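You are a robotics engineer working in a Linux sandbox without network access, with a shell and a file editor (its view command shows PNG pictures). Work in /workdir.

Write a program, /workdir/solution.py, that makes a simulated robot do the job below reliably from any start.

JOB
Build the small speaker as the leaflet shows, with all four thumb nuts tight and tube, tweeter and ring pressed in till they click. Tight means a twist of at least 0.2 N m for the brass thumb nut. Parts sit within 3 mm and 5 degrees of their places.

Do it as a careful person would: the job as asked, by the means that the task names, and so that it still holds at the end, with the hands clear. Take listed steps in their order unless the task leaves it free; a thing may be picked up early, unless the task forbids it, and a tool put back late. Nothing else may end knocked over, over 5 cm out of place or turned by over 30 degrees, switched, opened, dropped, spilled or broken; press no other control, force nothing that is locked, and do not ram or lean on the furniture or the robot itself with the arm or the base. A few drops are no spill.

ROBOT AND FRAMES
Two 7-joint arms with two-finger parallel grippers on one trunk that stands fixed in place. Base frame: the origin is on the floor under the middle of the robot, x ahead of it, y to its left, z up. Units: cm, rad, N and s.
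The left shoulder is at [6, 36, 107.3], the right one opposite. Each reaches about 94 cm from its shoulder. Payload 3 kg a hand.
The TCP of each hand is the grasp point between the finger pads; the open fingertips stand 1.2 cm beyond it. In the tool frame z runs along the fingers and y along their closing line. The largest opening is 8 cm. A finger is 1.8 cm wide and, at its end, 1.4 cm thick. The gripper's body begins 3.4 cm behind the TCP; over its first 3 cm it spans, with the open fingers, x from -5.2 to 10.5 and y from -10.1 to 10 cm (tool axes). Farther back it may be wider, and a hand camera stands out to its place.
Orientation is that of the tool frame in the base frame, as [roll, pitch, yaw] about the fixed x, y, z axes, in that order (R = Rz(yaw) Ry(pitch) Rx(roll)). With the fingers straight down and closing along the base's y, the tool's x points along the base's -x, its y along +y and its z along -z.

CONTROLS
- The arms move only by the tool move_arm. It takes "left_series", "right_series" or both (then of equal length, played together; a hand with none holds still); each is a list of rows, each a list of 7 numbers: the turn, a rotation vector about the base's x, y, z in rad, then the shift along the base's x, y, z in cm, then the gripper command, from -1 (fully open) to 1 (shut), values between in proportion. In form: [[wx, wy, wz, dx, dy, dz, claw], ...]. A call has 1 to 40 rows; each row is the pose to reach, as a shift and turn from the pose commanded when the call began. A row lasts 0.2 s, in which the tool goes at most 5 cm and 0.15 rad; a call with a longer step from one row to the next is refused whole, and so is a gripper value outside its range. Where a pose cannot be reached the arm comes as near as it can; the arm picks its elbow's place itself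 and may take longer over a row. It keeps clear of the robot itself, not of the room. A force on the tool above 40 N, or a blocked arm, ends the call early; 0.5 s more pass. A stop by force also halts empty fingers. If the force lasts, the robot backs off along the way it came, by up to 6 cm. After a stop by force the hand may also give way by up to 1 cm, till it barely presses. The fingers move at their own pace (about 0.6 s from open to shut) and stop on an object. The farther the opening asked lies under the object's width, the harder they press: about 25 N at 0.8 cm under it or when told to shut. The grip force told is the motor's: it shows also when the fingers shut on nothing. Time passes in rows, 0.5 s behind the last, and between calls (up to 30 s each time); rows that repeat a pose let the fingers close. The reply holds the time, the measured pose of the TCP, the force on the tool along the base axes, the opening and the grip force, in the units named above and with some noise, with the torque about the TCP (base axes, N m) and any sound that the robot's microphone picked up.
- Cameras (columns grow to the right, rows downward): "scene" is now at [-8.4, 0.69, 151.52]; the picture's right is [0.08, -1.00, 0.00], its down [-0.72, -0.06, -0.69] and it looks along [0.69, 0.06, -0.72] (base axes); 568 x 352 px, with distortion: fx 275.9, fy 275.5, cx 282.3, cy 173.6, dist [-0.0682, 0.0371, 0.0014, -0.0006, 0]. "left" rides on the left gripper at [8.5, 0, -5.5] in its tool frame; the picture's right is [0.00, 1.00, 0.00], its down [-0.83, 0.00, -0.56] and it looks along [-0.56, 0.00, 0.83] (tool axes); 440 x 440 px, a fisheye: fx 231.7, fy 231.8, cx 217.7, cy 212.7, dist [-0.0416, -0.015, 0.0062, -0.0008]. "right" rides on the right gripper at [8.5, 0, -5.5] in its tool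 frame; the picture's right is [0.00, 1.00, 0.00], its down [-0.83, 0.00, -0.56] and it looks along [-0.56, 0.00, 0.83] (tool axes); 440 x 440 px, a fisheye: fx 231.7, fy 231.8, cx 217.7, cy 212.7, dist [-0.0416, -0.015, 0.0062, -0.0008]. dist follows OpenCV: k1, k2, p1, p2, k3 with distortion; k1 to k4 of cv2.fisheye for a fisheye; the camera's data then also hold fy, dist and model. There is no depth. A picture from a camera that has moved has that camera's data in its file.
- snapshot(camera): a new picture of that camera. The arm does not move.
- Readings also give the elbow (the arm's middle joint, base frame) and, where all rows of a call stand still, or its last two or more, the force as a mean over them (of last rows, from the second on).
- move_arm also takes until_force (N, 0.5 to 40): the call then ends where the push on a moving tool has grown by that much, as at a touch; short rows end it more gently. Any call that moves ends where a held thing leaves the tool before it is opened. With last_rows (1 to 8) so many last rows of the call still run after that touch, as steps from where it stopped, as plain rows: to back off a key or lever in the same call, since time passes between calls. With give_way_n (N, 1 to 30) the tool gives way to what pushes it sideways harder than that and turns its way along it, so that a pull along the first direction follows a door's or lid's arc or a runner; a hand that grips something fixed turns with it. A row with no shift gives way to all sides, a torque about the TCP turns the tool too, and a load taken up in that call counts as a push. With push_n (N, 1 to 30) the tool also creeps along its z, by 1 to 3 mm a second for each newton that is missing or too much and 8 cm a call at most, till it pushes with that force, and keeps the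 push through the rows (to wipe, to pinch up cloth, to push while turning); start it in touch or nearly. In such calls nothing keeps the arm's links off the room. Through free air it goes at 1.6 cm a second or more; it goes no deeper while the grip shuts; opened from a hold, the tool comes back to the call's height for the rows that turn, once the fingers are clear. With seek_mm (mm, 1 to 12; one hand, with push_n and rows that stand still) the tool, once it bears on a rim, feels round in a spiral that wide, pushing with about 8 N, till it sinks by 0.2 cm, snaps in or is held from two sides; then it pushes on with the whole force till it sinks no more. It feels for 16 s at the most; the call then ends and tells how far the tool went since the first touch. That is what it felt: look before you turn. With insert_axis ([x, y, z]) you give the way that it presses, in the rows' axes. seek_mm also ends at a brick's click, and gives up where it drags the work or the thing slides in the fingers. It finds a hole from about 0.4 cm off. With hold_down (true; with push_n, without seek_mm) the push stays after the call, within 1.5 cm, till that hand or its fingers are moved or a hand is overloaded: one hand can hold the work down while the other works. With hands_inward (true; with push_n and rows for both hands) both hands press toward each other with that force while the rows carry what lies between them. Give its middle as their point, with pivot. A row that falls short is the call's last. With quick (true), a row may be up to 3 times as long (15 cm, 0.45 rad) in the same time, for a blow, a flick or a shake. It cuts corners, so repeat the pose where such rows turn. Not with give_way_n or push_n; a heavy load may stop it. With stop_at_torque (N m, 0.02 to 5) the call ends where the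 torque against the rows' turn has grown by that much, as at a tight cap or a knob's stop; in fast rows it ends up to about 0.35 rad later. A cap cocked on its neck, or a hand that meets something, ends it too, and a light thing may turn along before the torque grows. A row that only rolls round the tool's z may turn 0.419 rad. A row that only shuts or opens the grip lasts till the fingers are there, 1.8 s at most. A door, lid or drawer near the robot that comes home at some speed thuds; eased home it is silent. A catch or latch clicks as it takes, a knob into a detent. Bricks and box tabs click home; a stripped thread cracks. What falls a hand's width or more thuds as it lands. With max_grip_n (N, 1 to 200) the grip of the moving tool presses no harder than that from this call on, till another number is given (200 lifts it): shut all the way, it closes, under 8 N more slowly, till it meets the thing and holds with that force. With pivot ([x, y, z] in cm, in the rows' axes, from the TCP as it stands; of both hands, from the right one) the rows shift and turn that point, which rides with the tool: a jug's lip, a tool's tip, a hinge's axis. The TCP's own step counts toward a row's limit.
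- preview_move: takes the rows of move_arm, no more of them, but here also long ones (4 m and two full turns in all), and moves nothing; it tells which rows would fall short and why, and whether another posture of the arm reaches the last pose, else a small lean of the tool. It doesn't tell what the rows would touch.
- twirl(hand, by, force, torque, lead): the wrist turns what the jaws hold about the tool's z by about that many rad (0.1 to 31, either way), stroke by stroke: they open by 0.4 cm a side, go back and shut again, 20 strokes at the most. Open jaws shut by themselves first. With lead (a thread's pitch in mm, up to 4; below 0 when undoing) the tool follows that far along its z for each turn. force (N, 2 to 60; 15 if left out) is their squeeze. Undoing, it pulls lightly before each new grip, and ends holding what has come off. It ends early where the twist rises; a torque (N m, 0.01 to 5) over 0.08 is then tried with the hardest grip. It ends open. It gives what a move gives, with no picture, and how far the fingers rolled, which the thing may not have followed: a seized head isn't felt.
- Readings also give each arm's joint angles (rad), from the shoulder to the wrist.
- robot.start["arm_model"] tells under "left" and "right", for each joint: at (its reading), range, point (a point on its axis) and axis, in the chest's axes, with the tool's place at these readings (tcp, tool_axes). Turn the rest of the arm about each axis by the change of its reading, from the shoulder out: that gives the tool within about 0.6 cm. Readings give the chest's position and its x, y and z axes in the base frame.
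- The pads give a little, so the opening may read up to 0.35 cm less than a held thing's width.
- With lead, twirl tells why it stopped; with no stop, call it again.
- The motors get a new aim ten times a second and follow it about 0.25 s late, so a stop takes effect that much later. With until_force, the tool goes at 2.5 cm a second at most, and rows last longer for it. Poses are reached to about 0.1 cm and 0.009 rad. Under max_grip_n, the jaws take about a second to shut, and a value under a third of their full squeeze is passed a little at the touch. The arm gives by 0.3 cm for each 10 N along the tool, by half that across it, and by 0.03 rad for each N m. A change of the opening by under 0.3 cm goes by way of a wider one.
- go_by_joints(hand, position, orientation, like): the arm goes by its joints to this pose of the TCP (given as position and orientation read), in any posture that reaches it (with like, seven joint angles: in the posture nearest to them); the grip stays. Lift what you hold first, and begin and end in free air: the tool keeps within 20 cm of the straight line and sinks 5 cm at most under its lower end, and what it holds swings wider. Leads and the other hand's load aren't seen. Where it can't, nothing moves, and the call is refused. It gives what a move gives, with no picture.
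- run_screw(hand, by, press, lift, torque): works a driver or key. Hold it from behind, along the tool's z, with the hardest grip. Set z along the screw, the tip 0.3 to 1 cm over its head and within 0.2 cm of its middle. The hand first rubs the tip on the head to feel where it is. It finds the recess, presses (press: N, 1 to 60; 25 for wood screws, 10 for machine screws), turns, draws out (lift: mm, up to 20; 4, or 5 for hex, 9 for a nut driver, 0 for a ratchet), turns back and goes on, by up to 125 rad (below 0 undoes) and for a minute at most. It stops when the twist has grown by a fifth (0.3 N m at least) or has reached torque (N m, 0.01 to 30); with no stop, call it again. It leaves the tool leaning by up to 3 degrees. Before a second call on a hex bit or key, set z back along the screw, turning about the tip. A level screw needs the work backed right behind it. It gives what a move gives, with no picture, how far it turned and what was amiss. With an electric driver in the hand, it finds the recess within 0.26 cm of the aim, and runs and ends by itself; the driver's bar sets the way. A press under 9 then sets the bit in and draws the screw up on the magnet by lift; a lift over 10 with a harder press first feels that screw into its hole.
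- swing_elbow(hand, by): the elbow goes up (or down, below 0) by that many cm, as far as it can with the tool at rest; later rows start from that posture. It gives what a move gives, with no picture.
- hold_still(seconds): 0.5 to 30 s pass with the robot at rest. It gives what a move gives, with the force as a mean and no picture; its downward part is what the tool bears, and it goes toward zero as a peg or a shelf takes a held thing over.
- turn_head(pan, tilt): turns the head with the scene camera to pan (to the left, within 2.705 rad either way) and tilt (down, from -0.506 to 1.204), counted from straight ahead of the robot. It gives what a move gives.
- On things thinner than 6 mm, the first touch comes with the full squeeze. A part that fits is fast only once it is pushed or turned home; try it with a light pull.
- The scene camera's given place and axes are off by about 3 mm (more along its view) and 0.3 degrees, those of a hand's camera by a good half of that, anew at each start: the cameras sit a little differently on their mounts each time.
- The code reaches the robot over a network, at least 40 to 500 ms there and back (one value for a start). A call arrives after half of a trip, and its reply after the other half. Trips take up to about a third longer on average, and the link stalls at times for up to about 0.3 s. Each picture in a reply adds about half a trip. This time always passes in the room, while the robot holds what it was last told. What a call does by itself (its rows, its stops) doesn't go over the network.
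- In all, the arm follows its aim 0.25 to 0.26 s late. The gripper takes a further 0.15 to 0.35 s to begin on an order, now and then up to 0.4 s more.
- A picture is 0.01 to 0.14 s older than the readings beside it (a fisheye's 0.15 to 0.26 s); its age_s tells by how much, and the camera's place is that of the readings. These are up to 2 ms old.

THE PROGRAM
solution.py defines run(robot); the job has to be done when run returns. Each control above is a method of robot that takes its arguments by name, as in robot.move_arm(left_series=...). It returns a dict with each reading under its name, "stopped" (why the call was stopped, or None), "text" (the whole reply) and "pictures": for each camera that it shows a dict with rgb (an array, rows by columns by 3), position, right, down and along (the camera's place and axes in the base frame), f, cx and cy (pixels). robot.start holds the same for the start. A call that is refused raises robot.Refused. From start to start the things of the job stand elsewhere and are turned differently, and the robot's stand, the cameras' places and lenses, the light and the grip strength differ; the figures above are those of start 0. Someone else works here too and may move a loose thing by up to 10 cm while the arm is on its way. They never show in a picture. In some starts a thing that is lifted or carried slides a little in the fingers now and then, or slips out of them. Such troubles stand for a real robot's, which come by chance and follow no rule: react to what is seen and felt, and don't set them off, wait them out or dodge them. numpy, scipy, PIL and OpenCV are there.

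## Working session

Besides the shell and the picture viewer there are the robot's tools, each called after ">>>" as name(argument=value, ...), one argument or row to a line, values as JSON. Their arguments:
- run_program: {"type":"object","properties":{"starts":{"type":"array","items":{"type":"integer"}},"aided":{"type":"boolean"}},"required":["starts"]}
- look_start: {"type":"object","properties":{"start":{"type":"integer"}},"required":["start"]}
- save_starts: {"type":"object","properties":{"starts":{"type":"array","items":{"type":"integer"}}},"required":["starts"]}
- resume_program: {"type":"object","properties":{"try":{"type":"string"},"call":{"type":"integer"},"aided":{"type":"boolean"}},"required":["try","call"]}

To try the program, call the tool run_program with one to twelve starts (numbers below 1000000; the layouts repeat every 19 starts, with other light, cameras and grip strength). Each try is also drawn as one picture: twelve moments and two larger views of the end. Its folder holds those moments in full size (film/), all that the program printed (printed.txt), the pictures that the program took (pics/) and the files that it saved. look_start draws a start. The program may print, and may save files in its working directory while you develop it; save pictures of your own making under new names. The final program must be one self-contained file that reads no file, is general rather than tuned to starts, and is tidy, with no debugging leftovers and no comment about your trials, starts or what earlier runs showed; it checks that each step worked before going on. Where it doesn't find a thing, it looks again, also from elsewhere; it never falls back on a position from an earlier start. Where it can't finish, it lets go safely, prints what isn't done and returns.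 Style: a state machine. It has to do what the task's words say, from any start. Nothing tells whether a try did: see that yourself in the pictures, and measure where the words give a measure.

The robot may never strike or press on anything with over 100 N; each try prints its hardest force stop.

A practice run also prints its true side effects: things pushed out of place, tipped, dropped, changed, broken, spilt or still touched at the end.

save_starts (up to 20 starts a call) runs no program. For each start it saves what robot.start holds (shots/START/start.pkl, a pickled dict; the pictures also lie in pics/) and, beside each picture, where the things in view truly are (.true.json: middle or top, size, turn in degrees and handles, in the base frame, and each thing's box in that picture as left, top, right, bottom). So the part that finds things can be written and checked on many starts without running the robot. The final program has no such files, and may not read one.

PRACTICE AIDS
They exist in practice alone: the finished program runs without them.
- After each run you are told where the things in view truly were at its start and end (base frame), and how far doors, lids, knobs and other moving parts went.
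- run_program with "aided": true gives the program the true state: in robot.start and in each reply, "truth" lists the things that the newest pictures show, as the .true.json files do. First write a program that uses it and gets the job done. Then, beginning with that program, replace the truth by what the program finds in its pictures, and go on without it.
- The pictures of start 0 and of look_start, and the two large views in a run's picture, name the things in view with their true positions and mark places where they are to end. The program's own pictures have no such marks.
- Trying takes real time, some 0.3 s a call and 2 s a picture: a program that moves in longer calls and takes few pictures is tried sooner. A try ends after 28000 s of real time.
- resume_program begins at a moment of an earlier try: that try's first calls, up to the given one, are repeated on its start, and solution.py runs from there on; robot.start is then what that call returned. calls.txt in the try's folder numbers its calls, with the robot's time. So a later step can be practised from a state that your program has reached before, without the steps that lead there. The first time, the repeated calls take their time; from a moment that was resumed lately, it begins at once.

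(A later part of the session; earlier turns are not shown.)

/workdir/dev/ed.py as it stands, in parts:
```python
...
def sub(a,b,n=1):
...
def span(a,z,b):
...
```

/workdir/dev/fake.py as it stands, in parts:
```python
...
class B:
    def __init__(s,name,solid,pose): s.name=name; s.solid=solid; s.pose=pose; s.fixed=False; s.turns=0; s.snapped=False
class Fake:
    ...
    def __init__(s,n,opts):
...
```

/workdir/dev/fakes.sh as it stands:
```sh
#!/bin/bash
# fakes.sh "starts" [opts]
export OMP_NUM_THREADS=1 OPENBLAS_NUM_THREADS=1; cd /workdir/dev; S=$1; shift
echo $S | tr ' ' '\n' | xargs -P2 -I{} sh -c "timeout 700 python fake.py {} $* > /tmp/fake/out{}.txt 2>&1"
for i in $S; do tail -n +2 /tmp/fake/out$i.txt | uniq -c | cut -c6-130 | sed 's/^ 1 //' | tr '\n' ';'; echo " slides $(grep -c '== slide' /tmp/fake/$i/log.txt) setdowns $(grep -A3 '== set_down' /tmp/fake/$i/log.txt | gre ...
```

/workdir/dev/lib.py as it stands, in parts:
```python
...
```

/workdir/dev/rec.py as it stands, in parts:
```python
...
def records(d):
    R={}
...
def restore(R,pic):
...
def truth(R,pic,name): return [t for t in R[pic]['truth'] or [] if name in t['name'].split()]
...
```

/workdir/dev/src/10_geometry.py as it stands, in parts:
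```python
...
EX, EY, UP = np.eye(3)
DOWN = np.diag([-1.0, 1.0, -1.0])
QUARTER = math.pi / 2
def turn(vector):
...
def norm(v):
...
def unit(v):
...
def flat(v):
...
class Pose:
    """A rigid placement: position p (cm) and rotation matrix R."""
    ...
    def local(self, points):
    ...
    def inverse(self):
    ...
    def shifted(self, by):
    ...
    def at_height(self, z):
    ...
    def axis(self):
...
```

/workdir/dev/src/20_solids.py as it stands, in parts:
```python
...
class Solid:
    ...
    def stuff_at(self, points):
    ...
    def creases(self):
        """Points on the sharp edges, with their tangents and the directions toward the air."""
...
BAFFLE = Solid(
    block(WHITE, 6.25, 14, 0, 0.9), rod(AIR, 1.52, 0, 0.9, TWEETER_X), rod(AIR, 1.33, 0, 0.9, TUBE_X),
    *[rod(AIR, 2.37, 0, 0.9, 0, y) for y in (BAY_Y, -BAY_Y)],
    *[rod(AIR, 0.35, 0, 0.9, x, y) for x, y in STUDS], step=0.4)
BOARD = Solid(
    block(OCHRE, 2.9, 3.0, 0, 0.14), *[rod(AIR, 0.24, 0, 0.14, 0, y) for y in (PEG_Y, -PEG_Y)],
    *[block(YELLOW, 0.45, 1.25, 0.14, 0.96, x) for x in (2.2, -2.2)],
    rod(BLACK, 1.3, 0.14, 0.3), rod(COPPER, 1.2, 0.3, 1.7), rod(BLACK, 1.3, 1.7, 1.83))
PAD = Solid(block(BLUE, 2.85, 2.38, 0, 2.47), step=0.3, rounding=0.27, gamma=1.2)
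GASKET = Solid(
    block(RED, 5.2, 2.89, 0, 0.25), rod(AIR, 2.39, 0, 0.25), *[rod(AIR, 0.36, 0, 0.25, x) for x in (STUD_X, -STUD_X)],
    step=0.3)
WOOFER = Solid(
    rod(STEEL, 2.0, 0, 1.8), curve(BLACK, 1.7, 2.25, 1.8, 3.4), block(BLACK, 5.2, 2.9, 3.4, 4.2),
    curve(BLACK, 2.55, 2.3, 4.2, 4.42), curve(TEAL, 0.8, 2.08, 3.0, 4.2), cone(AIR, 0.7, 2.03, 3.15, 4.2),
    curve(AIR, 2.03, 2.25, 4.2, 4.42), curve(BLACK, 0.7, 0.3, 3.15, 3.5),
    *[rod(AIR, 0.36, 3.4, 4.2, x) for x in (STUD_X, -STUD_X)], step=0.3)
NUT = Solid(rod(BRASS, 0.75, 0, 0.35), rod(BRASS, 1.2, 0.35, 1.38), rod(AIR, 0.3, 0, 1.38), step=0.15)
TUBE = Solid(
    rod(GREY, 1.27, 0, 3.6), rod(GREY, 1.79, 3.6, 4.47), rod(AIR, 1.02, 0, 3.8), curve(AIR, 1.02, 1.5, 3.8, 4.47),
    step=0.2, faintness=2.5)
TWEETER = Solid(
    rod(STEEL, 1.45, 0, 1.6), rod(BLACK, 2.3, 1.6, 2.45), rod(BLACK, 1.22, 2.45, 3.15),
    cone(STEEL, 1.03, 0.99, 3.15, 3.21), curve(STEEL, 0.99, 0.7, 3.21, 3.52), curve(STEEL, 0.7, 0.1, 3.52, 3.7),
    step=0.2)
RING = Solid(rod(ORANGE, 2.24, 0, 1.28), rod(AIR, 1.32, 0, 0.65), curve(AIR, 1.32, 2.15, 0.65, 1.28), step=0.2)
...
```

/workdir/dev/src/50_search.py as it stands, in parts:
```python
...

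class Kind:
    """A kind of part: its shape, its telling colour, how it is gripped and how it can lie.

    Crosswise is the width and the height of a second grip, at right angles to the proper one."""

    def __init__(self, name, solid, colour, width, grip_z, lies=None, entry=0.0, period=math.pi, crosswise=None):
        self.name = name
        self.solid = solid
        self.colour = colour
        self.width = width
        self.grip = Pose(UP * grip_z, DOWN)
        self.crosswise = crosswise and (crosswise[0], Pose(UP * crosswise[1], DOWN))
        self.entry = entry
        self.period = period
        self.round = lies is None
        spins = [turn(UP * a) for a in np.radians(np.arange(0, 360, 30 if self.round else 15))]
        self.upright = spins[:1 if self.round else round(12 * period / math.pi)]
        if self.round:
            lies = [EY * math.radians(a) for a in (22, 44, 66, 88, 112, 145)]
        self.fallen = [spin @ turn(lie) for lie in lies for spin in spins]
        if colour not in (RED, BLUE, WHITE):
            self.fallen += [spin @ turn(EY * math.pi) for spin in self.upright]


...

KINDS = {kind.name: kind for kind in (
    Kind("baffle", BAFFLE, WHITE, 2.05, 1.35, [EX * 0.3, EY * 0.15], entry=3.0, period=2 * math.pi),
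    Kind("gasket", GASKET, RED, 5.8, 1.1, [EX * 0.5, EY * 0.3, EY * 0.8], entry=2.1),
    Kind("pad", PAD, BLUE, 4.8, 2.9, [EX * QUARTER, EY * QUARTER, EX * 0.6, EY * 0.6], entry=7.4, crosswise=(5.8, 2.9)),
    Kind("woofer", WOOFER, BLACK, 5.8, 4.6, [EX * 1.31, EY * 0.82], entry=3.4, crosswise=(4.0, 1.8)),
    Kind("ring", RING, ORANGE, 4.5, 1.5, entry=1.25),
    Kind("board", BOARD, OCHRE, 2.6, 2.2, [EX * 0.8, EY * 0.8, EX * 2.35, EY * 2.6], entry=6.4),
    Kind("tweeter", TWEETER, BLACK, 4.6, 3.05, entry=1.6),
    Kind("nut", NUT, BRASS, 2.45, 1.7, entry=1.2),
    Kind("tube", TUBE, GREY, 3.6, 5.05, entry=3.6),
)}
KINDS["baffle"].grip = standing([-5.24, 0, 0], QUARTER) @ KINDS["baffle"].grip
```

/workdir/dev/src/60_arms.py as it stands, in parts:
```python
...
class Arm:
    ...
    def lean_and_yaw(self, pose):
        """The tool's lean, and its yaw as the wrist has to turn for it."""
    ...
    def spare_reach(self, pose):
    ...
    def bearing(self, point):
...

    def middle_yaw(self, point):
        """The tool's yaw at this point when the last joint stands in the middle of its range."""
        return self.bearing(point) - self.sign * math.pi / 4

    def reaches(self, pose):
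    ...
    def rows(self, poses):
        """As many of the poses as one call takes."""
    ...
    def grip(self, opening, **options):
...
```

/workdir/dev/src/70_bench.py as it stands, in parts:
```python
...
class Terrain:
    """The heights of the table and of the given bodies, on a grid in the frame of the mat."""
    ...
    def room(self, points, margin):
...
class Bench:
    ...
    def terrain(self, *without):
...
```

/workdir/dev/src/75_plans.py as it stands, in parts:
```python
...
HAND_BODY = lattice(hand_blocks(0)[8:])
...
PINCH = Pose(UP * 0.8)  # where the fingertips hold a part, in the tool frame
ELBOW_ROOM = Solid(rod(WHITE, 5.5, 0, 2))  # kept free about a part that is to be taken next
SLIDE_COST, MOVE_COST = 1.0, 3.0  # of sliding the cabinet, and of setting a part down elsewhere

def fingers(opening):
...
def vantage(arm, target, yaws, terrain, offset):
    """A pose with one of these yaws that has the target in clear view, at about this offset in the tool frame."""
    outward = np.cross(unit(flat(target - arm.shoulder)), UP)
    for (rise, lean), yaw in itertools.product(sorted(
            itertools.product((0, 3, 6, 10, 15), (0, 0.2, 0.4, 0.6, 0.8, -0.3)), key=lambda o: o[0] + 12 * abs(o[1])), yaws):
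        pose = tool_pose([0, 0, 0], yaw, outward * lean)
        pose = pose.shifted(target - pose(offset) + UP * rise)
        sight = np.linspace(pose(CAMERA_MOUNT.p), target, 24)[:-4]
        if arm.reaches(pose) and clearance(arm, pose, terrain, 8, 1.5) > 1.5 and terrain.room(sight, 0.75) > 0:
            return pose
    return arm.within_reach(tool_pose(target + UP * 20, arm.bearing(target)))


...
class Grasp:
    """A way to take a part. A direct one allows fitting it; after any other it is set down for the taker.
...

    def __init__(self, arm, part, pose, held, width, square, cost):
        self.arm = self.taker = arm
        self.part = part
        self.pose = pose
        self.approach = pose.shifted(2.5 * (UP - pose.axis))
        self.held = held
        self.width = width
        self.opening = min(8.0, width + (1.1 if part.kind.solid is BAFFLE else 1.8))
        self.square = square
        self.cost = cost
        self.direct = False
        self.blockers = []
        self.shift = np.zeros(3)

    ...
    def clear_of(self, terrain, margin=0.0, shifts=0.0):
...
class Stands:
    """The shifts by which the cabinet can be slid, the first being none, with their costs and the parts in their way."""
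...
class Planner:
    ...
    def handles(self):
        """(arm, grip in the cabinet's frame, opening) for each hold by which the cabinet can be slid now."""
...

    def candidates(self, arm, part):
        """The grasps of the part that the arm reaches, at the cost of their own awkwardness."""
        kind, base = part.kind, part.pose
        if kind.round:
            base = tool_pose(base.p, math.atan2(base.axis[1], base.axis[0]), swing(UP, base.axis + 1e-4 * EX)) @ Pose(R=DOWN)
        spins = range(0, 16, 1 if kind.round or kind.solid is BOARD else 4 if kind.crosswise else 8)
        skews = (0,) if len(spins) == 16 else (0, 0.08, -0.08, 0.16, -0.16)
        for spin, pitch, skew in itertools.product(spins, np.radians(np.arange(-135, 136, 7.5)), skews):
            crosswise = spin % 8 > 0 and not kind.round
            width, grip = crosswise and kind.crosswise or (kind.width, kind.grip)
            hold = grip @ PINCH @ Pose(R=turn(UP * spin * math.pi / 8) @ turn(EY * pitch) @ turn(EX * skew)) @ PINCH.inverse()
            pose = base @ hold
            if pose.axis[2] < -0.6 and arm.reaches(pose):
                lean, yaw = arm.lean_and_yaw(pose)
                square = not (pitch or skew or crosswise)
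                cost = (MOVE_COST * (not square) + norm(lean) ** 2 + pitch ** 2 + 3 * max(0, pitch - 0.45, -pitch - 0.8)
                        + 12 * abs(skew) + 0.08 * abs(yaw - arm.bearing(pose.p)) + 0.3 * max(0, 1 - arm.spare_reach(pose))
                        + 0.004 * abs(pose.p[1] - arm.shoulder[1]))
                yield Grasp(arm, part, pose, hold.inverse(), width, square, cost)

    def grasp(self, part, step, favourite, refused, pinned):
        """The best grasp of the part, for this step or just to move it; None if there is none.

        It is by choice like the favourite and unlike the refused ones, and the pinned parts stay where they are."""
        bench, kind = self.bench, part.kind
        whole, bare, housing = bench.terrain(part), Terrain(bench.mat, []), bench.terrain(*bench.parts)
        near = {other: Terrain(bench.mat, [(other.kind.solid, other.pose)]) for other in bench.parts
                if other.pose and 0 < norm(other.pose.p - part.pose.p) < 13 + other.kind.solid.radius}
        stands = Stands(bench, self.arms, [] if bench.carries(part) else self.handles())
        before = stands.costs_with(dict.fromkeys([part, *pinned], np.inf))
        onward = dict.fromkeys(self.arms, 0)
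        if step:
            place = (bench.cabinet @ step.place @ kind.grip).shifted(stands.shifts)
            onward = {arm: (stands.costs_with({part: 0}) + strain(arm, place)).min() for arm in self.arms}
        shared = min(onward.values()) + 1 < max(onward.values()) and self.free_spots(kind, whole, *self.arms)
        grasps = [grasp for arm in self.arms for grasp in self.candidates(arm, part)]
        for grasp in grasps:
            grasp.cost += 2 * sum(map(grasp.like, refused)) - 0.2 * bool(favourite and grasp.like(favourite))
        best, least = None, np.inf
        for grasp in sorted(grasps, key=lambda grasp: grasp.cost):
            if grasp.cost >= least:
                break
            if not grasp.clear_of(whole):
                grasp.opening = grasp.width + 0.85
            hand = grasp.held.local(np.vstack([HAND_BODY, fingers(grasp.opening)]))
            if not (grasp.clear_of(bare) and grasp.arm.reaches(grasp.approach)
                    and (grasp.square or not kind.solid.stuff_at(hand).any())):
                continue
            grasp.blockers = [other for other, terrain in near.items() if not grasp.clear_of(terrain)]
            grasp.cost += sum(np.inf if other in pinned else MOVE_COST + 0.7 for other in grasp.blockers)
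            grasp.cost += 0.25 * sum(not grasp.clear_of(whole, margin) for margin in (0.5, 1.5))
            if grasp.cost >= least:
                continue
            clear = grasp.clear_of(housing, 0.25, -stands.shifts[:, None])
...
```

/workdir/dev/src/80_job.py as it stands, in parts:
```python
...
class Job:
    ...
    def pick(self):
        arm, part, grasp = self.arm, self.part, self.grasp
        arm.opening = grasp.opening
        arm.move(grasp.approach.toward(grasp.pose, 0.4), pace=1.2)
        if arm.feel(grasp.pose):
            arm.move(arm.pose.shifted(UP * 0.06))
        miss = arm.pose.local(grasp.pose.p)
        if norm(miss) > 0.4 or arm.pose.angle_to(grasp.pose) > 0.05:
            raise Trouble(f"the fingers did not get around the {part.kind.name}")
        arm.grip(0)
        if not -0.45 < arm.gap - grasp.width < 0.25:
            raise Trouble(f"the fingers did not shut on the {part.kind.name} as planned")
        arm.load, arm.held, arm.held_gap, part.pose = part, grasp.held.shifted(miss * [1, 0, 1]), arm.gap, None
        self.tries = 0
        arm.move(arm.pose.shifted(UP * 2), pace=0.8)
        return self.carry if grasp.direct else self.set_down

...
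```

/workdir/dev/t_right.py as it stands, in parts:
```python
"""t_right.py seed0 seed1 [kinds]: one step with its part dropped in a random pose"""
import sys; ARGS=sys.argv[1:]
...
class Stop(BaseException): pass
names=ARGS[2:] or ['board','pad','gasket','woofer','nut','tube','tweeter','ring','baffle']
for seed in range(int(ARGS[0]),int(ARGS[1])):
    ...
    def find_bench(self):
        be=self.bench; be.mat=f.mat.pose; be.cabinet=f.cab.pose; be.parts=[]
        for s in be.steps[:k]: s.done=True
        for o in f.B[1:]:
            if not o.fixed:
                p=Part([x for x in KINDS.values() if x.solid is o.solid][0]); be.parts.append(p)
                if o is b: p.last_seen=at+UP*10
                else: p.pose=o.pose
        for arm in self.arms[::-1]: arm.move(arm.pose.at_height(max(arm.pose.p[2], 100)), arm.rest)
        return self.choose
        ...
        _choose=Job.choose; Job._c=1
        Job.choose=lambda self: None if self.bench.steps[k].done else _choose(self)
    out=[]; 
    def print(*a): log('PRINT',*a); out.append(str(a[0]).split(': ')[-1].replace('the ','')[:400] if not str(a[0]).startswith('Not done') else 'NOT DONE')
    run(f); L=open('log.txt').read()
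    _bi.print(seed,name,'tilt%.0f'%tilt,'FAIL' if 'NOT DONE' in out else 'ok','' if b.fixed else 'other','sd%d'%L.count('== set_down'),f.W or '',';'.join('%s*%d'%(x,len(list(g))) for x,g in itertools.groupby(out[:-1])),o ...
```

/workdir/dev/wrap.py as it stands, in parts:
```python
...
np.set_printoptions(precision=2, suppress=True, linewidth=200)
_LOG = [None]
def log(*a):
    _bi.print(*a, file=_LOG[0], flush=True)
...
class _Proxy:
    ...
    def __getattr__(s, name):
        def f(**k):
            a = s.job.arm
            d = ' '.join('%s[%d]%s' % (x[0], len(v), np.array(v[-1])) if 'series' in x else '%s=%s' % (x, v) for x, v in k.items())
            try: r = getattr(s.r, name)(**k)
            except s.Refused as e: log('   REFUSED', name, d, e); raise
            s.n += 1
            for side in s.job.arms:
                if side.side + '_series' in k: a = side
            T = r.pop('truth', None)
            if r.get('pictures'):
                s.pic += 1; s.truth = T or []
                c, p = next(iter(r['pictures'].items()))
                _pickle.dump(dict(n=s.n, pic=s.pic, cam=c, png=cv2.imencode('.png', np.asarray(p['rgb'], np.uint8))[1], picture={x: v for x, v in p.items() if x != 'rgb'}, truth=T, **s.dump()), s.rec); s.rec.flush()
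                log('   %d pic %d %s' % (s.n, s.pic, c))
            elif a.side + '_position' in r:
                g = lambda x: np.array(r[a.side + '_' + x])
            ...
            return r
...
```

```bash
cd /workdir/dev; python - <<'E'
from ed import *
sub('''    Crosswise is the width and the height of a second grip, at right angles to the proper one."""''','''    Its holds are (width, height, spins) of the proper grip, then of spare ones that serve to set it upright."""''')
sub('period=math.pi, crosswise=None):','period=math.pi, spare=()):')
sub('''        self.crosswise = crosswise and (crosswise[0], Pose(UP * crosswise[1], DOWN))
''','''        self.holds = [(width, grip_z, LENGTHWISE if lies else ANY_SPIN), *spare]
''')
sub('''class Kind:''','''ANY_SPIN = np.arange(16) * math.pi / 8
LENGTHWISE, CROSSWISE = ANY_SPIN[::8], ANY_SPIN[4::8]


class Kind:''')
span('KINDS = {kind.name','KINDS["baffle"].grip =','''KINDS = {kind.name: kind for kind in (
    Kind("baffle", BAFFLE, WHITE, 2.05, 1.35, [EX * 0.3, EY * 0.15], entry=3.0, period=2 * math.pi),
    Kind("gasket", GASKET, RED, 5.8, 1.1, [EX * 0.5, EY * 0.3, EY * 0.8], entry=2.1),
    Kind("pad", PAD, BLUE, 4.8, 2.9, [EX * QUARTER, EY * QUARTER, EX * 0.6, EY * 0.6], entry=7.4,
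         spare=[(5.8, 2.9, CROSSWISE)]),
    Kind("woofer", WOOFER, BLACK, 5.8, 4.6, [EX * 1.31, EY * 0.82], entry=3.4, spare=[(4.0, 1.8, ANY_SPIN[::2])]),
    Kind("ring", RING, ORANGE, 4.5, 1.5, entry=1.25),
    Kind("board", BOARD, OCHRE, 2.6, 2.2, [EX * 0.8, EY * 0.8, EX * 2.35, EY * 2.6], entry=6.4,
         spare=[(2.6, 2.2, ANY_SPIN), (5.8, 0.9, CROSSWISE), (6.0, 0.9, LENGTHWISE)]),
    Kind("tweeter", TWEETER, BLACK, 4.6, 3.05, entry=1.6, spare=[(2.9, 1.6, ANY_SPIN)]),
    Kind("nut", NUT, BRASS, 2.45, 1.7, entry=1.2),
    Kind("tube", TUBE, GREY, 3.6, 5.05, entry=3.6, spare=[(2.55, 2.4, ANY_SPIN)]),
)}
''')
span('        spins = range(0, 16, 1 if kind.round','    def grasp(self','''        for number, (width, height, spins) in enumerate(kind.holds):
            pinch = base @ kind.grip.at_height(height) @ PINCH
            skews = (0, 0.08, -0.08, 0.16, -0.16) if len(spins) == 2 else (0,)
            for spin, pitch, skew in itertools.product(spins, np.radians(np.arange(-150, 151, 7.5)), skews):
                pose = pinch @ Pose(R=turn(UP * spin) @ turn(EY * pitch) @ turn(EX * skew)) @ PINCH.inverse()
                if pose.axis[2] > -0.6 or not arm.reaches(pose):
                    continue
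                square = not (number or pitch or skew)
                lift = 0 if square or kind.solid is GASKET else np.clip(0.12 - ground.room(pose(fingers(width + 1)), 0.5), 0, 0.6)
                lean, yaw = arm.lean_and_yaw(pose)
                cost = (MOVE_COST * (not square) + norm(lean) ** 2 + pitch ** 2 + 3 * max(0, pitch - 0.45, -pitch - 0.8)
                        + 12 * abs(skew) + 2 * lift + 0.3 * number + 0.08 * abs(yaw - arm.bearing(pose.p))
                        + 0.3 * max(0, 1 - arm.spare_reach(pose)) + 0.004 * abs(pose.p[1] - arm.shoulder[1]))
                yield Grasp(arm, part, pose.shifted(UP * lift), base, width, square, cost)

''')
sub('def candidates(self, arm, part):','def candidates(self, arm, part, ground):')
sub('self.candidates(arm, part)]','self.candidates(arm, part, bare)]')
sub('def __init__(self, arm, part, pose, held, width','def __init__(self, arm, part, pose, part_pose, width')
sub('        self.held = held\n','        self.held = pose.inverse() @ part_pose\n')
s=open('t_right.py').read()
s=s.replace("'FAIL' if 'NOT DONE' in out else 'ok','' if b.fixed else 'other'","'ok' if J[0].bench.steps[k].done else 'FAIL','' if b.fixed else 'other'").replace("be=self.bench;","J[:]=[self]; be=self.bench;").replace("names=ARGS","J=[]; names=ARGS").replace("out[:-1])","out[:-2])").replace("None if self.bench.steps[k].done else","None if self.bench.steps[k].done and (b.fixed or name!='nut') else")
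open('t_right.py','w').write(s)
E
cat > rr.sh <<'E'
#!/bin/bash
export OMP_NUM_THREADS=1; cd /workdir/dev; a=$1; b=$2; shift; shift; m=$(( (a+b)/2 ))
(timeout 560 python t_right.py $a $m $* > /tmp/r1.txt 2>&1 &  timeout 560 python t_right.py $m $b $* > /tmp/r2.txt 2>&1; wait); cat /tmp/r1.txt /tmp/r2.txt | cut -c1-300 | sort -k2,2 > /tmp/r.txt
grep -E " ok +sd[0-2] +t " /tmp/r.txt | awk '{print $2 "@" substr($3,5) $5}' | sort | uniq -c | awk '{printf "%s*%s ",$2,$1}'; echo; grep -vE " ok +sd[0-2] +t " /tmp/r.txt
E
chmod +x rr.sh; ./rr.sh 0 60 board woofer nut tweeter ring
```

```text
board@0sd0*2 board@0sd1*2 nut@0sd0*2 nut@0sd1*2 nut@180sd2*1 nut@90sd1*1 ring@0sd0*3 ring@180sd2*3 ring@90sd1*1 tweeter@0sd0*1 tweeter@62sd1*3 woofer@0sd0*1 woofer@0sd1*1 woofer@180sd2*2 woofer@47sd1*1 woofer@75sd1*2 
0 board tilt180 FAIL other sd17  fingers did not get around board*2 t 502
10 board tilt180 FAIL other sd19   t 710
35 board tilt180 FAIL other sd11  fingers did not get around board*8 t 572
45 board tilt180 FAIL other sd19   t 645
32 nut tilt180 FAIL other sd1  nut is not where it was*1;a nut is nowhere to be seen*1;nut is not where it was*2;nut cannot be gripped as it lies*5 t 213
13 tweeter tilt180 ok  sd2  fingers did not shut on tweeter as planned*1;fingers did not get around tweeter*1;fingers did not shut on tweeter as planned*1 t 161
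33 tweeter tilt180 FAIL other sd2  fingers did not shut on tweeter as planned*11 t 346
43 tweeter tilt90 ok  sd1  fingers did not shut on tweeter as planned*1 t 106
11 woofer tilt75 ok  sd3   t 143
```

```bash
cd /tmp/fake; for r in 32 33 11; do echo R$r; grep -E "PRINT|sight|load|grasp|^== (pick|set|slide)|!!|gap.*/25" r$r/log.txt | grep -v "^ *[0-9]* t[0-9]* move_ .\[[2-9]" | sed -E 's/ +/ /g; s/ cpu.*//; s/\[ /[/g; s/.*(gap[0-9.]*).*/\1/; s/ dyaw.*held/ held/; s/ dyaw.*//' | uniq | head -24 | cut -c1-150; done
```

```text
R32
 sight False 
PRINT left rear nut: the nut is not where it was
PRINT left rear nut: a nut is nowhere to be seen
 grasp right [65.2 -23.22 75.18] lean,yaw 0.07 0.02 -1.33 open 3.3 direct False cost 9.96 nut SHIFT [0. 0. 0.] BLOCK ['ring']
 grasp right [65.5 -24.2 75.3] lean,yaw 0.0 0.0 -1.18 open 6.3 direct False cost 3.16 ring
 sight True ring [65.51 -24.19 73.8 ] yaw55 tilt0.0 ERR [0.01 0.01 -0. ] tilt 0
 grasp right [65.56 -24.28 75.29] lean,yaw 0.11 0.06 -1.05 open 6.3 direct False cost 2.98 ring
== pick [left rear nut] t101
gap4.39
== set_down [left rear nut] t107
 load ring [65.49 -24.19 75.8 ] yaw52 tilt0.0 ERR [0. 0.02 0. ] tilt 0 held [-0.09 -0.01 1.49] [0.13 -0. -0.99]
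gap4.39
 grasp right [65.2 -23.22 75.18] lean,yaw 0.07 0.02 -1.33 open 4.2 direct False cost 5.76 nut
 sight False 
PRINT left rear nut: the nut is not where it was
 sight False 
PRINT left rear nut: the nut is not where it was
 sight True nut [82.36 -2.71 75.18] yaw1 tilt180.0 ERR [-0.02 0. 0. ] tilt 180
PRINT left rear nut: the nut cannot be gripped as it lies
 sight True nut [82.38 -2.7 75.18] yaw-180 tilt180.0 ERR [-0. 0.01 -0. ] tilt 180
PRINT left rear nut: the nut cannot be gripped as it lies
 sight True nut [82.36 -2.69 75.18] yaw1 tilt180.0 ERR [-0.02 0.02 0. ] tilt 180
PRINT left rear nut: the nut cannot be gripped as it lies
 sight True nut [82.38 -2.7 75.18] yaw-180 tilt180.0 ERR [0. 0.01 0. ] tilt 180
R33
 grasp right [73.2 -17.97 75.45] lean,yaw 0.66 0.43 -1.01 open 6.4 direct False cost 14.27 tweeter
 sight True tweeter [72.91 -17.47 76.95] yaw30 tilt180.0 ERR [0. 0. 0.] tilt 180
 grasp right [73.12 -17.91 75.42] lean,yaw 0.59 0.27 -1.14 open 6.4 direct False cost 14.83 tweeter
== pick [tweeter] t22
gap4.51
== set_down [tweeter] t28
 load tweeter [72.92 -17.46 78.96] yaw-21 tilt179.9 ERR [-0.01 0.01 0.01] tilt 180 held [1.33 0. -0.92] [-0.61 -0. 0.79]
gap4.51
 grasp right [54.93 -19.05 77.08] lean,yaw -0.57 0.61 0.25 open 4.7 direct False cost 6.84 tweeter
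 sight True tweeter [56.74 -18.84 76.95] yaw-90 tilt180.0 ERR [-0. 0. 0.] tilt 180
 grasp right [56.22 -18.46 76.64] lean,yaw -0.54 -0.74 2.51 open 4.7 direct False cost 13.61 tweeter
 sight True tweeter [56.74 -18.84 76.95] yaw-90 tilt180.0 ERR [0. -0. 0.] tilt 180
 grasp right [56.22 -18.47 76.64] lean,yaw -0.53 -0.75 2.53 open 4.7 direct False cost 13.41 tweeter
== pick [tweeter] t55
gap4.47
PRINT tweeter: the fingers did not shut on the tweeter as planned
 grasp right [56.12 -18.7 76.64] lean,yaw -0.2 -0.89 2.92 open 4.7 direct False cost 13.64 tweeter
 sight True tweeter [56.74 -18.81 76.95] yaw-90 tilt180.0 ERR [0.01 -0.01 -0. ] tilt 180
 grasp right [56.11 -18.74 76.64] lean,yaw -0.1 -0.91 3.03 open 4.7 direct False cost 13.45 tweeter
== pick [tweeter] t70
gap4.47
PRINT tweeter: the fingers did not shut on the tweeter as planned
 grasp right [57.14 -19.3 76.64] lean,yaw 0.71 0.57 -0.89 open 4.7 direct False cost 13.53 tweeter
 sight True tweeter [56.69 -18.77 76.95] yaw0 tilt180.0 ERR [-0.01 -0. 0. ] tilt 180
R11
 grasp left [73.59 12.77 76.83] lean,yaw -0.0 -0.0 -1.99 open 5.8 direct False cost 7.27 woofer
 sight True woofer [73.99 13.66 75.73] yaw-24 tilt75.3 ERR [-0.01 0. -0.01] tilt 75
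 grasp left [73.59 12.78 76.78] lean,yaw 0.01 -0.0 -1.99 open 5.8 direct False cost 7.07 woofer
== pick [left woofer] t21
gap3.91
== set_down [left woofer] t27
 load woofer [73.99 13.67 77.73] yaw-24 tilt75.3 ERR [0. 0.01 0. ] tilt 75 held [0.97 0. 1.05] [-0.97 0. -0.26]
 grasp right [56.81 10.51 78.6 ] lean,yaw 0.36 0.62 1.05 open 6.6 direct True cost 5.42 woofer SHIFT [-5.5 -6.5 0. ] BLOCK ['woofer']
 grasp right [69.5 -30.3 78.4] lean,yaw 0.0 -0.0 1.48 open 7.6 direct False cost 3.13 woofer
 sight True woofer [69.49 -30.31 73.8 ] yaw85 tilt0.0 ERR [-0.01 -0.01 0. ] tilt 0
 grasp right [69.49 -30.31 78.4 ] lean,yaw -0.0 -0.0 1.48 open 7.6 direct False cost 2.93 woofer
== pick [left woofer] t48
gap5.71
== set_down [left woofer] t54
 load woofer [69.49 -30.32 75.8 ] yaw85 tilt0.1 ERR [-0.01 -0.01 0. ] tilt 0 held [0.01 -0. 4.6 ] [-0. -0. -1.]
 grasp right [56.81 10.51 78.6 ] lean,yaw 0.36 0.62 1.05 open 6.6 direct True cost 2.42 woofer SHIFT [-5.5 -6.5 0. ] BLOCK []
== slide_cabinet [left woofer] t62
gap1.95
 grasp right [56.81 10.51 78.6 ] lean,yaw 0.36 0.62 1.05 open 7.6 direct True cost 1.23 woofer
 sight True woofer [54.77 11.69 75.74] yaw60 tilt75.1 ERR [-0. -0.01 0. ] tilt 75
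 grasp left [55.7 11.16 76.79] lean,yaw 0.07 0.11 -0.52 open 5.8 direct False cost 5.94 woofer
 sight True woofer [54.77 11.7 75.73] yaw60 tilt75.2 ERR [-0. -0.01 -0. ] tilt 75
 grasp left [55.7 11.16 76.78] lean,yaw 0.07 0.12 -0.52 open 5.8 direct False cost 5.74 woofer
== pick [left woofer] t98
```

```bash
cd /workdir/dev; python - <<'E'
from ed import *
sub('np.arange(-150, 151, 7.5)','np.arange(-180, 180, 7.5)')
sub('''            hand = grasp.held.local(np.vstack([HAND_BODY, fingers(grasp.opening)]))
''','''            hand = grasp.held.local(np.vstack([HAND_BODY, fingers(grasp.opening), fingers(grasp.width + 0.3)]) + UP * 0.1)
''')
E
./rr.sh 100 164 woofer nut tweeter ring nut pad tube gasket
```

```text
gasket@0sd0*3 nut@0sd0*8 nut@0sd1*2 nut@180sd2*3 nut@90sd1*1 pad@0sd0*6 pad@117sd1*1 pad@90sd1*1 ring@0sd0*6 ring@0sd1*1 ring@180sd2*1 tube@0sd0*2 tube@82sd1*4 tube@82sd2*2 tweeter@0sd0*1 tweeter@62sd1*4 tweeter@90sd1*3 woofer@0sd0*1 woofer@180sd2*1 woofer@41sd0*2 woofer@41sd1*1 woofer@47sd0*1 woofer@75sd1*2 
111 gasket tilt0 ok other sd0   t 45
119 gasket tilt0 ok other sd1   t 67
135 gasket tilt0 ok other sd0   t 45
143 gasket tilt0 ok  sd3   t 122
159 gasket tilt26 ok  sd0  fingers did not shut on gasket as planned*1 t 67
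105 nut tilt90 ok other sd0  nut cannot be gripped as it lies*11 t 230
108 nut tilt90 ok  sd4   t 535
```

```bash
cd /tmp/fake; for r in 105 108; do echo R$r; grep -E "PRINT|sight|load|^== (slide|check)|!!" r$r/log.txt | sed -E 's/ +/ /g; s/ cpu.*//; s/\[ /[/g; s/ ERR.*held/ held/; s/ ERR.*//' | uniq | head -$((r==105?7:16)) | cut -c1-150; done; grep "cab " r105/log.txt | tail -1
```

```text
R105
 sight True nut [66.49 -45.99 73. ] yaw-61 tilt0.0
 load nut [78.13 -11.22 85.98] yaw-43 tilt0.0 held [0.01 0.02 1.7 ] [0. -0. -1.]
== check [right rear nut] t115
 sight True nut [83.36 -10.65 74.97] yaw-138 tilt90.3
PRINT left front nut: the nut cannot be gripped as it lies
 sight True nut [83.36 -10.66 74.97] yaw102 tilt90.3
PRINT left front nut: the nut cannot be gripped as it lies
R108
 sight True nut [83.8 -38.79 73. ] yaw90 tilt0.0
 load nut [69.92 -6.19 85.98] yaw-37 tilt0.0 held [0.01 0.01 1.7 ] [0. 0. -1.]
== check [right front nut] t120
 sight True nut [88.17 -26.72 74.23] yaw172 tilt90.6
 load nut [88.19 -26.73 76.24] yaw-174 tilt90.6 held [0.81 -0.01 0.47] [-0.92 0. 0.38]
 sight True nut [58.45 -28.15 75. ] yaw171 tilt90.5
 load nut [58.46 -28.14 76.99] yaw-178 tilt90.5 held [0.78 0.01 1.25] [-0.87 -0. -0.5 ]
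 sight True nut [58.55 -20.69 73.8 ] yaw-0 tilt0.0
 load nut [78.14 -6.19 85.98] yaw-107 tilt0.0 held [0.03 0.01 1.7 ] [0. -0. -1.]
== check [right rear nut] t266
 sight True nut [62.07 40.88 73.48] yaw100 tilt34.5
 load nut [62.1 40.85 75.48] yaw89 tilt34.6 held [0.38 -0.02 1.63] [-0.38 0. -0.92]
 sight True nut [62.02 33.27 73.8 ] yaw-0 tilt0.0
 load nut [69.92 10.79 85.98] yaw119 tilt0.0 held [0.01 0.01 1.7 ] [0. 0. -1.]
== check [left front nut] t393
== slide_cabinet [left rear nut] t396
      cab True cabinet [74.02 -2.71 73.8 ] yaw-0 tilt0.0 ERR [ 0.02 -0.01  0.  ] tilt 0 dyaw -0
```

```bash
cd /workdir/dev; python - <<'E'
from ed import *
sub('''ANY_SPIN = np.arange(16) * math.pi / 8
LENGTHWISE, CROSSWISE = ANY_SPIN[::8], ANY_SPIN[4::8]
''','''ANY_SPIN = [turn(UP * k * math.pi / 8) for k in range(16)]
LENGTHWISE, CROSSWISE, AXIAL = ANY_SPIN[::8], ANY_SPIN[4::8], [turn(EX * QUARTER), turn(-EX * QUARTER)]
''')
sub('Pose(R=turn(UP * spin) @ turn(EY * pitch)','Pose(R=spin @ turn(EY * pitch)')
sub('4.5, 1.5, entry=1.25),','4.5, 1.5, entry=1.25, spare=[(1.3, 1.45, AXIAL)]),')
sub('2.45, 1.7, entry=1.2),','2.45, 1.7, entry=1.2, spare=[(1.4, 1.5, AXIAL)]),')
sub('''                lean, yaw = arm.lean_and_yaw(pose)
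                cost = (MOVE_COST * (not square) + norm(lean) ** 2 + pitch ** 2 + 3 * max(0, pitch - 0.45, -pitch - 0.8)
''','''                lean, yaw = arm.lean_and_yaw(pose)
                slant = 12 if spins is AXIAL else pitch ** 2 + 3 * max(0, pitch - 0.45, -pitch - 0.8)
                cost = (MOVE_COST * (not square) + norm(lean) ** 2 + slant
''')
s=open('wrap.py').read()
s=s.replace('''            try: r = getattr(s.r, name)(**k)
''','''            if _DROP and name == 'move_arm' and s.state == 'carry' and a.load and len(k) == 1:
                key, = k; rows = np.array(k[key]); part = a.load
                if not hasattr(s, 'rng'): s.rng = np.random.default_rng(int(abs(s.start['left_position'][0] * 1000 + s.start['pictures']['scene']['f'] * 1000))); s.seen = set(); s.first = s.rng.integers(0, 12)
                if id(part) not in s.seen and norm(rows[-1, 3:5]) > 8:
                    s.seen.add(id(part))
                    if s.job.bench.steps.index(s.job.step) >= s.first - 3 and s.rng.random() < _DROP:
                        far = np.linalg.norm(rows[:, 3:5], axis=1); i = max(0, int(np.argmax(far >= s.rng.uniform(0, 1) * far[-1])) - 2)
                        rows[i:i + 3, 6] = 1 - min(8, a.gap + 1.2) / 4; rows = np.vstack([rows] + [np.append(rows[-1, :6], 1)] * 5)[:40]
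                        k = {key: rows.tolist()}; log('PRINT FORCED', part.kind.name)
            try: r = getattr(s.r, name)(**k)
''').replace("_LOG = [None]\n","_LOG = [None]; _DROP = 0\n")
open('wrap.py','w').write(s)
E
cat build.py; ./rr.sh 104 106 woofer nut tweeter ring nut pad tube gasket; ./fakes.sh "1 13" move
```

```text
import glob,sys
s=''.join(open(f).read() for f in sorted(glob.glob('/workdir/dev/src/*.py')))
if 'dev' in sys.argv: s+=open('/workdir/dev/wrap.py').read()+'_bi._quiet=1\n'
compile(s,'solution','exec'); open('/workdir/solution.py','w').write(s); print(len(s.split('\n')),'lines')
woofer@41sd0*1 
105 nut tilt90 ok other sd0  nut cannot be gripped as it lies*11 t 230
 2 left gasket: the fingers did not get around the gasket;left front nut: the nut is not where it was;The speaker is built.;t 1137 calls 585 pics 120 cpu 113 mem 250;1 warn ['reach'] loose []; slides 5 setdowns board gasket woofer woofer nut tube 
right rear nut: the nut is not where it was;The speaker is built.;t 980 calls 506 pics 104 cpu 71 mem 251;13 warn [] loose []; slides 3 setdowns nut nut tweeter 
```

```bash
cd /workdir/dev; cat > t.py <<'E'
from rec import *
R=records('/tmp/fake/r105'); j=restore(R,max(R)); b=j.bench; part=j.part
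print(part.pose.p,part.pose.axis,b.cabinet.p,b.mat.p)
bare=Terrain(b.mat,[]); housing=b.terrain(*b.parts); st=Stands(b,j.arms,j.planner.handles()); print(st.shifts.min(0),st.shifts.max(0))
for arm in j.arms:
    G=list(j.planner.candidates(arm,part,bare))
    for g in G:
        if g.width<2: 
            hand = g.held.local(np.vstack([HAND_BODY, fingers(g.opening), fingers(g.width + 0.3)]) + UP * 0.1)
            print(arm.side,g.width,np.round(np.append(*arm.lean_and_yaw(g.pose)),2),g.clear_of(bare),arm.reaches(g.approach),NUT.stuff_at(hand).any(),g.clear_of(housing),g.clear_of(housing,0.25,-st.shifts[:,None]).any())
E
OMP_NUM_THREADS=1 python t.py | head -24; grep -B14 -m1 "did not get around" /tmp/fake/1/log.txt | sed -E 's/ +/ /g' | cut -c1-170; grep -B8 -m1 "beyond" /tmp/fake/1/log.txt | sed -E 's/ +/ /g' | cut -c1-150;  grep "beyond" /tmp/fake/1/log.txt
```

```text
[ 83.352 -10.662  74.974] [ 0.758 -0.653 -0.001] [74.024 -2.708 73.8  ] [69.05 -2.7  73.8 ]
[ -3.008 -12.003  -0.   ] [ 5.008 12.002  0.   ]
right 1.4 [ 0.69 -0.6   0.    0.86] False True False False False
right 1.4 [ 0.63 -0.67  0.    0.82] False True False False False
right 1.4 [ 0.75 -0.53  0.    0.9 ] False True False False False
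right 1.4 [ 0.57 -0.73  0.    0.78] False True False False False
right 1.4 [ 0.81 -0.45  0.    0.94] False True False False False
right 1.4 [ 0.6  -0.51  0.    0.86] False True False False False
right 1.4 [ 0.54 -0.58  0.    0.83] False True False False False
right 1.4 [ 0.65 -0.44  0.    0.89] False True False False False
right 1.4 [ 0.47 -0.64  0.    0.79] False True False False False
right 1.4 [ 0.71 -0.37  0.    0.93] False True False False False
right 1.4 [ 0.5  -0.43  0.    0.86] False True False False False
right 1.4 [ 0.44 -0.49  0.    0.83] False True False False False
right 1.4 [ 0.55 -0.36  0.    0.89] False True False False False
right 1.4 [ 0.38 -0.55  0.    0.81] False True False False False
right 1.4 [ 0.6  -0.29  0.    0.91] False True False False False
right 1.4 [ 0.4  -0.34  0.    0.86] True True False False False
right 1.4 [ 0.34 -0.4   0.    0.84] True True False False False
right 1.4 [ 0.45 -0.28  0.    0.88] True True False False False
right 1.4 [ 0.28 -0.47  0.    0.82] True True False False False
right 1.4 [ 0.5  -0.21  0.    0.9 ] False True False False True
right 1.4 [ 0.3  -0.26  0.    0.86] True True False False False
right 1.4 [ 0.24 -0.32  0.    0.84] True True False False False
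== choose [left gasket] t329 cpu55
 grasp left [63.87 23.28 74.91] lean,yaw -0.0 0.0 0.0 open 7.6 direct True cost 0.07 gasket
== locate [left gasket] t329 cpu55
 185 t332 move_ l[12][-0.06 0.13 0.9 1.6 1.56 2.53 -1. ] -> [65.12 24.85 81.05] F[0 0 0] T0.00 gap8.00/0 j7 -1.87 
 186 pic 53 left
 187 t335 move_ l[11][-0. 0. -0.9 -1.24 -1.57 -1.15 -1. ] -> [63.87 23.28 79.9 ] F[0 0 0] T0.00 gap8.00/0 j7 -1.00 
 188 pic 54 left
 sight True gasket [63.86 23.28 73.81] yaw-0 tilt0.0 ERR [-0.01 -0.01 0.01] tilt 0 dyaw 0
 grasp left [63.86 23.28 74.91] lean,yaw 0.0 -0.0 -0.0 open 7.6 direct True cost -0.13 gasket
== pick [left gasket] t335 cpu56
 189 t337 move_ l[2][ 0. -0. -0. -0.01 -0. -2. -0.9 ] -> [63.86 23.28 77.9 ] F[0 0 0] T0.00 gap7.60/0 j7 -1.00 
 !! touch brass thumb nut
 190 t338 move_ l[6][ 0. 0. 0. 0. 0. -3. -0.9] until_force=4 -> [63.86 23.28 76.65] F[0 0 0] T0.00 gap7.60/0 j7 -1.00 STOP the force on the tool changed by as much as was
 191 t339 move_ l[1][ 0. 0. 0. -0. -0. 0.07 -0.9 ] -> [63.86 23.28 76.72] F[0 0 0] T0.00 gap7.60/0 j7 -1.00 
PRINT left gasket: the fingers did not get around the gasket
 395 t753 move_ l[1][0. 0. 0. 0. 0. 0. 1.] -> [65.75 21.88 75.91] F[0 0 0] T0.00 gap2.35/25 j7 0.55 
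 396 t755 move_ l[3][ 0. 0. 0. -0. -0. 1.99 1. ] -> [65.75 21.88 77.91] F[0 0 0] T0.00 gap2.35/25 j7 0.55 
== set_down [left front nut] t755 cpu81
 397 pic 91 left
 load nut [65.76 20.6 77.22] yaw-90 tilt90.5 ERR [ 0.01 0.04 -0.03] tilt 90 dyaw 90 held [-0.75 0. 1.25] [ 0.87 0. -0.5 ]
 398 t759 move_ l[15][ 1.31 0.35 0.44 4.41 -0.57 -0.92 1. ] -> [70.16 21.31 76.99] F[0 0 0] T0.00 gap2.35/25 j7 0.04 
 399 t761 move_ l[7][ 0. 0. 0. -0. 0. -2. 1.] until_force=3 -> [70.16 21.31 75.41] F[0 0 0] T0.00 gap2.35/25 j7 0.04 STOP the force on the tool change
 400 t762 move_ l[1][0. 0. 0. 0. 0. 0. 0.04] -> [70.16 21.31 75.41] F[0 0 0] T0.00 gap3.85/0 j7 0.04 
 !! beyond reach -0.3100281751071634 [70.88 20.06 77.8 ]
   !! beyond reach -0.3100281751071634 [70.88 20.06 77.8 ]
```

```bash
cd /workdir/dev; python - <<'E'
from ed import *
sub('LENGTHWISE, CROSSWISE, AXIAL = ANY_SPIN[::8], ANY_SPIN[4::8], [turn(EX * QUARTER), turn(-EX * QUARTER)]','LENGTHWISE, CROSSWISE = ANY_SPIN[::8], ANY_SPIN[4::8]')
sub(', spare=[(1.3, 1.45, AXIAL)]','')
sub(', spare=[(1.4, 1.5, AXIAL)]','')
sub('''                slant = 12 if spins is AXIAL else pitch ** 2 + 3 * max(0, pitch - 0.45, -pitch - 0.8)
                cost = (MOVE_COST * (not square) + norm(lean) ** 2 + slant
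''','''                cost = (MOVE_COST * (not square) + norm(lean) ** 2 + pitch ** 2 + 3 * max(0, pitch - 0.45, -pitch - 0.8)
''')
sub('''    def grasp(self, part, step''','''    def snatches(self, arm, part, ground):
        """As a last resort, grasps from above across the whole part, which may turn between the fingers."""
        solid = part.kind.solid
        for spin in ANY_SPIN:
            pose = Pose(part.pose(solid.middle), spin @ DOWN) @ PINCH.inverse()
            across = pose.local(part.pose(solid.creases[0]))[:, 1]
            width = np.ptp(across)
            pose = pose @ Pose(EY * (across.min() + width / 2))
            pose = pose.shifted(UP * np.clip(0.12 - ground.room(pose(fingers(width + 1)), 0.5), 0, 0.6))
            if width < 7 and arm.reaches(pose):
                yield Grasp(arm, part, pose, part.pose, width, False, SNATCH_COST, yield_=width - 0.8)

    def grasp(self, part, step''')
sub('SLIDE_COST, MOVE_COST = 1.0, 3.0  # of sliding the cabinet, and of setting a part down elsewhere','SLIDE_COST, MOVE_COST, SNATCH_COST = 1.0, 3.0, 22.0  # of sliding the cabinet, moving a part, and a rough grasp')
sub('part_pose, width, square, cost):','part_pose, width, square, cost, slack=0.45):')
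sub('yield_=','slack=')
sub('''        self.width = width
        self.opening = min''','''        self.width = width
        self.slack = slack
        self.opening = min''')
sub('if not -0.45 < arm.gap - grasp.width','if not -grasp.slack < arm.gap - grasp.width')
sub('[grasp for arm in self.arms for grasp in self.candidates(arm, part, bare)]','[grasp for arm in self.arms for ways in (self.candidates, self.snatches) for grasp in ways(arm, part, bare)]')
s=open('build.py').read().replace("+'_bi._quiet=1\\n'","+'_bi._quiet=1\\n'+('_DROP=%s\\n'%sys.argv[2] if sys.argv[2:] else '')"); open('build.py','w').write(s)
E
./rr.sh 104 106 woofer nut tweeter ring nut pad tube gasket; sed -i 's/^_LOG = \[None\]; _DROP = 0$/_LOG = [None]; _DROP = float(__import__("os").environ.get("DROP", 0))/' wrap.py; DROP=0.35 ./fakes.sh "2 3"; python build.py dev 0.3
```

```text
woofer@41sd0*1 
105 nut tilt90 ok other sd0  nut cannot be gripped as it lies*11 t 230
 2089, in f;    try: r = inner(*a, **k);             ~~~~~^^^^^^^^^;  File "/tmp/fake_src_7182.py", line 1519, in travel;    if arm.move(*waypoints, rest=0 if high else rest) or high and arm.feel(goal):;       ~~~~~~~~^^^^^^^^^^^^^^^^^^^^^^^^^^^^^^^^^^^^^^;  File "/tmp/fake_src_7182.py", line 930, in move;    stopped = self.play(rows, **options)["stopped"];              ~~~~~~~~~^^^^^^^^^^^^^^^^^;  File "/tmp/fake_src_7182.py", line 922, in play;    return self.call("move_arm", **{self.side + "_series": rows}, **options);           ~~~~~~~~~^^^^^^^^^^^^^^^^^^^^^^^^^^^^^^^^^^^^^^^^^^^^^^^^^^^^^^^^;  File "/tmp/fake_src_7182.py", line 846, in call;    reply = getattr(self.robot, control)(**arguments);  File "/tmp/fake_src_7182.py", line 2051, in f;    if id(part) not in s.seen and norm(rows[-1, 3:5]) > 8:;       ^^^^^^^^^^^^^^^^^^^^^^;TypeError: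 argument of type 'function' is not iterable;;t 108 calls 58 pics 23 cpu 11 mem 251;2 warn [] loose ['crossover board', 'speaker baffle', 'damping pad', 'fibre gasket', 'small woofer', 'damping pad', 'fibre; slides 1 setdowns 
 2089, in f;    try: r = inner(*a, **k);             ~~~~~^^^^^^^^^;  File "/tmp/fake_src_7183.py", line 1519, in travel;    if arm.move(*waypoints, rest=0 if high else rest) or high and arm.feel(goal):;       ~~~~~~~~^^^^^^^^^^^^^^^^^^^^^^^^^^^^^^^^^^^^^^;  File "/tmp/fake_src_7183.py", line 930, in move;    stopped = self.play(rows, **options)["stopped"];              ~~~~~~~~~^^^^^^^^^^^^^^^^^;  File "/tmp/fake_src_7183.py", line 922, in play;    return self.call("move_arm", **{self.side + "_series": rows}, **options);           ~~~~~~~~~^^^^^^^^^^^^^^^^^^^^^^^^^^^^^^^^^^^^^^^^^^^^^^^^^^^^^^^^;  File "/tmp/fake_src_7183.py", line 846, in call;    reply = getattr(self.robot, control)(**arguments);  File "/tmp/fake_src_7183.py", line 2051, in f;    if id(part) not in s.seen and norm(rows[-1, 3:5]) > 8:;       ^^^^^^^^^^^^^^^^^^^^^^;TypeError: argument of type 'function' is not iterable;;t 127 calls 70 pics 26 cpu 15 mem 251;3 warn [] loose ['crossover board', 'speaker baffle', 'damping pad', 'fibre gasket', 'small woofer', 'damping pad', 'fibre; slides 1 setdowns board 
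2106 lines
```

```bash
cd /workdir/dev; python - <<'E'
from ed import *
sub('''        for spin in ANY_SPIN:
            pose = Pose(part.pose(solid.middle), spin @ DOWN) @ PINCH.inverse()
''','''        for spin, lean in itertools.product(ANY_SPIN, (0, 0.15, 0.3, 0.5)):
            pose = Pose(part.pose(solid.middle), turn(arm.outward(part.pose.p) * lean) @ spin @ DOWN) @ PINCH.inverse()
''')
sub('False, SNATCH_COST, slack','False, SNATCH_COST + lean, slack')
sub('''    outward = np.cross(unit(flat(target - arm.shoulder)), UP)
''','')
sub('yaw, outward * lean)','yaw, arm.outward(target) * lean)')
sub('''    def middle_yaw(self''','''    def outward(self, point):
        """The axis of the lean that brings the wrist nearer to the shoulder."""
        return np.cross(unit(flat(point - self.shoulder)), UP)

    def middle_yaw(self''')
s=open('wrap.py').read().replace("not hasattr(s, 'rng')","'rng' not in vars(s)"); open('wrap.py','w').write(s)
E
./rr.sh 104 106 woofer nut tweeter ring nut pad tube gasket;  DROP=0.35 ./fakes.sh "2 3"; python build.py dev 0.3
```

```text
nut@90sd2*1 woofer@41sd0*1 
right gasket: the gasket slipped out of the fingers;right gasket: the fingers did not get around the woofer;right gasket: the woofer is not where it was;right front nut: the nut slipped out of the fingers;tube: the tube slipped out of the fingers; 7 tube: the tube is not where it was;Not done: tube, tweeter, ring;t 1408 calls 701 pics 163 cpu 152 mem 251;2 warn ['hit brass thumb nut'] loose ['dome tweeter', 'waveguide ring', 'bass tube']; slides 12 setdowns pad gasket woofer nut 
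left gasket: the gasket slipped out of the fingers;right woofer: the woofer slipped out of the fingers;right rear nut: the nut slipped out of the fingers;tube: the tube slipped out of the fingers;tube: the tube is not where it was; 9 tube: the fingers did not shut on the tube as planned;Not done: tube, tweeter, ring;t 1225 calls 634 pics 141 cpu 112 mem 251;3 warn [] loose ['dome tweeter', 'waveguide ring', 'bass tube']; slides 6 setdowns board woofer 
2109 lines
```

```bash
cd /tmp/fake; for r in 2 3; do echo R$r; awk '/FORCED tube/{c=1} c' $r/log.txt | grep -E "PRINT|sight|load|part tube|^== (search)|!!|pic" | sed -E 's/ +/ /g; s/ cpu.*//; s/\[ /[/g; s/ [0-9]+ pic/p/' | head -22 | cut -c1-130 | tr '\n' ';'; echo; done; cd /workdir/dev; cat > t.py <<'E'
from rec import *
ims=[]
for n in (2,3):
    R=records('/tmp/fake/%d'%n); p=[k for k,r in R.items() if r['state']=='search' and sum(r['done'])==12][0]
    print(p,truth(R,p,'tube'),R[p]['cabinet'][0])
    for k in (p,p+1): ims.append(cv2.imdecode(R[k]['png'],1)[::-1,::-1,::-1])
cv2.imwrite('/tmp/m.png',np.vstack([np.hstack(ims[:2]),np.hstack(ims[2:])]))
E
python t.py
```

```text
R2
PRINT FORCED tube;PRINT tube: the tube slipped out of the fingers;== search [tube] t1157;p 118 left;p 119 left; part tube [87.09 -7.85 81.12] yaw38 tilt122.1;p 120 right;p 121 right; sight False ;PRINT tube: the tube is not where it was;== search [tube] t1179;p 122 right;p 123 right; part tube [85.28 -12.04 75.16] yaw39 tilt55.4;p 124 left;p 125 left;p 126 right;p 127 right; sight False ;PRINT tube: the tube is not where it was;== search [tube] t1224;p 128 right;
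R3
PRINT FORCED tube;PRINT tube: the tube slipped out of the fingers;== search [tube] t1023;p 110 left;p 111 left; part tube [86.91 -7.84 81.36] yaw0 tilt121.9;p 112 right;p 113 right; sight False ;PRINT tube: the tube is not where it was;== search [tube] t1045;p 114 right;p 115 right; part tube None;== search [tube] t1054;p 116 right;p 117 right;p 118 right;p 119 right;p 120 right;p 121 right; part tube [69.41 10.22 85.25] yaw0 tilt0.7;
118 [{'name': 'bass tube', 'centre': array([68.9 , 48.72, 75.24]), 'tilt': 0, 'yaw': -221.00000000000006}] [76.002  1.281 73.801]
110 [{'name': 'bass tube', 'centre': array([69.44, 10.25, 87.48]), 'tilt': 0, 'yaw': -123.65781441023032}] [76.002  1.302 73.805]
```

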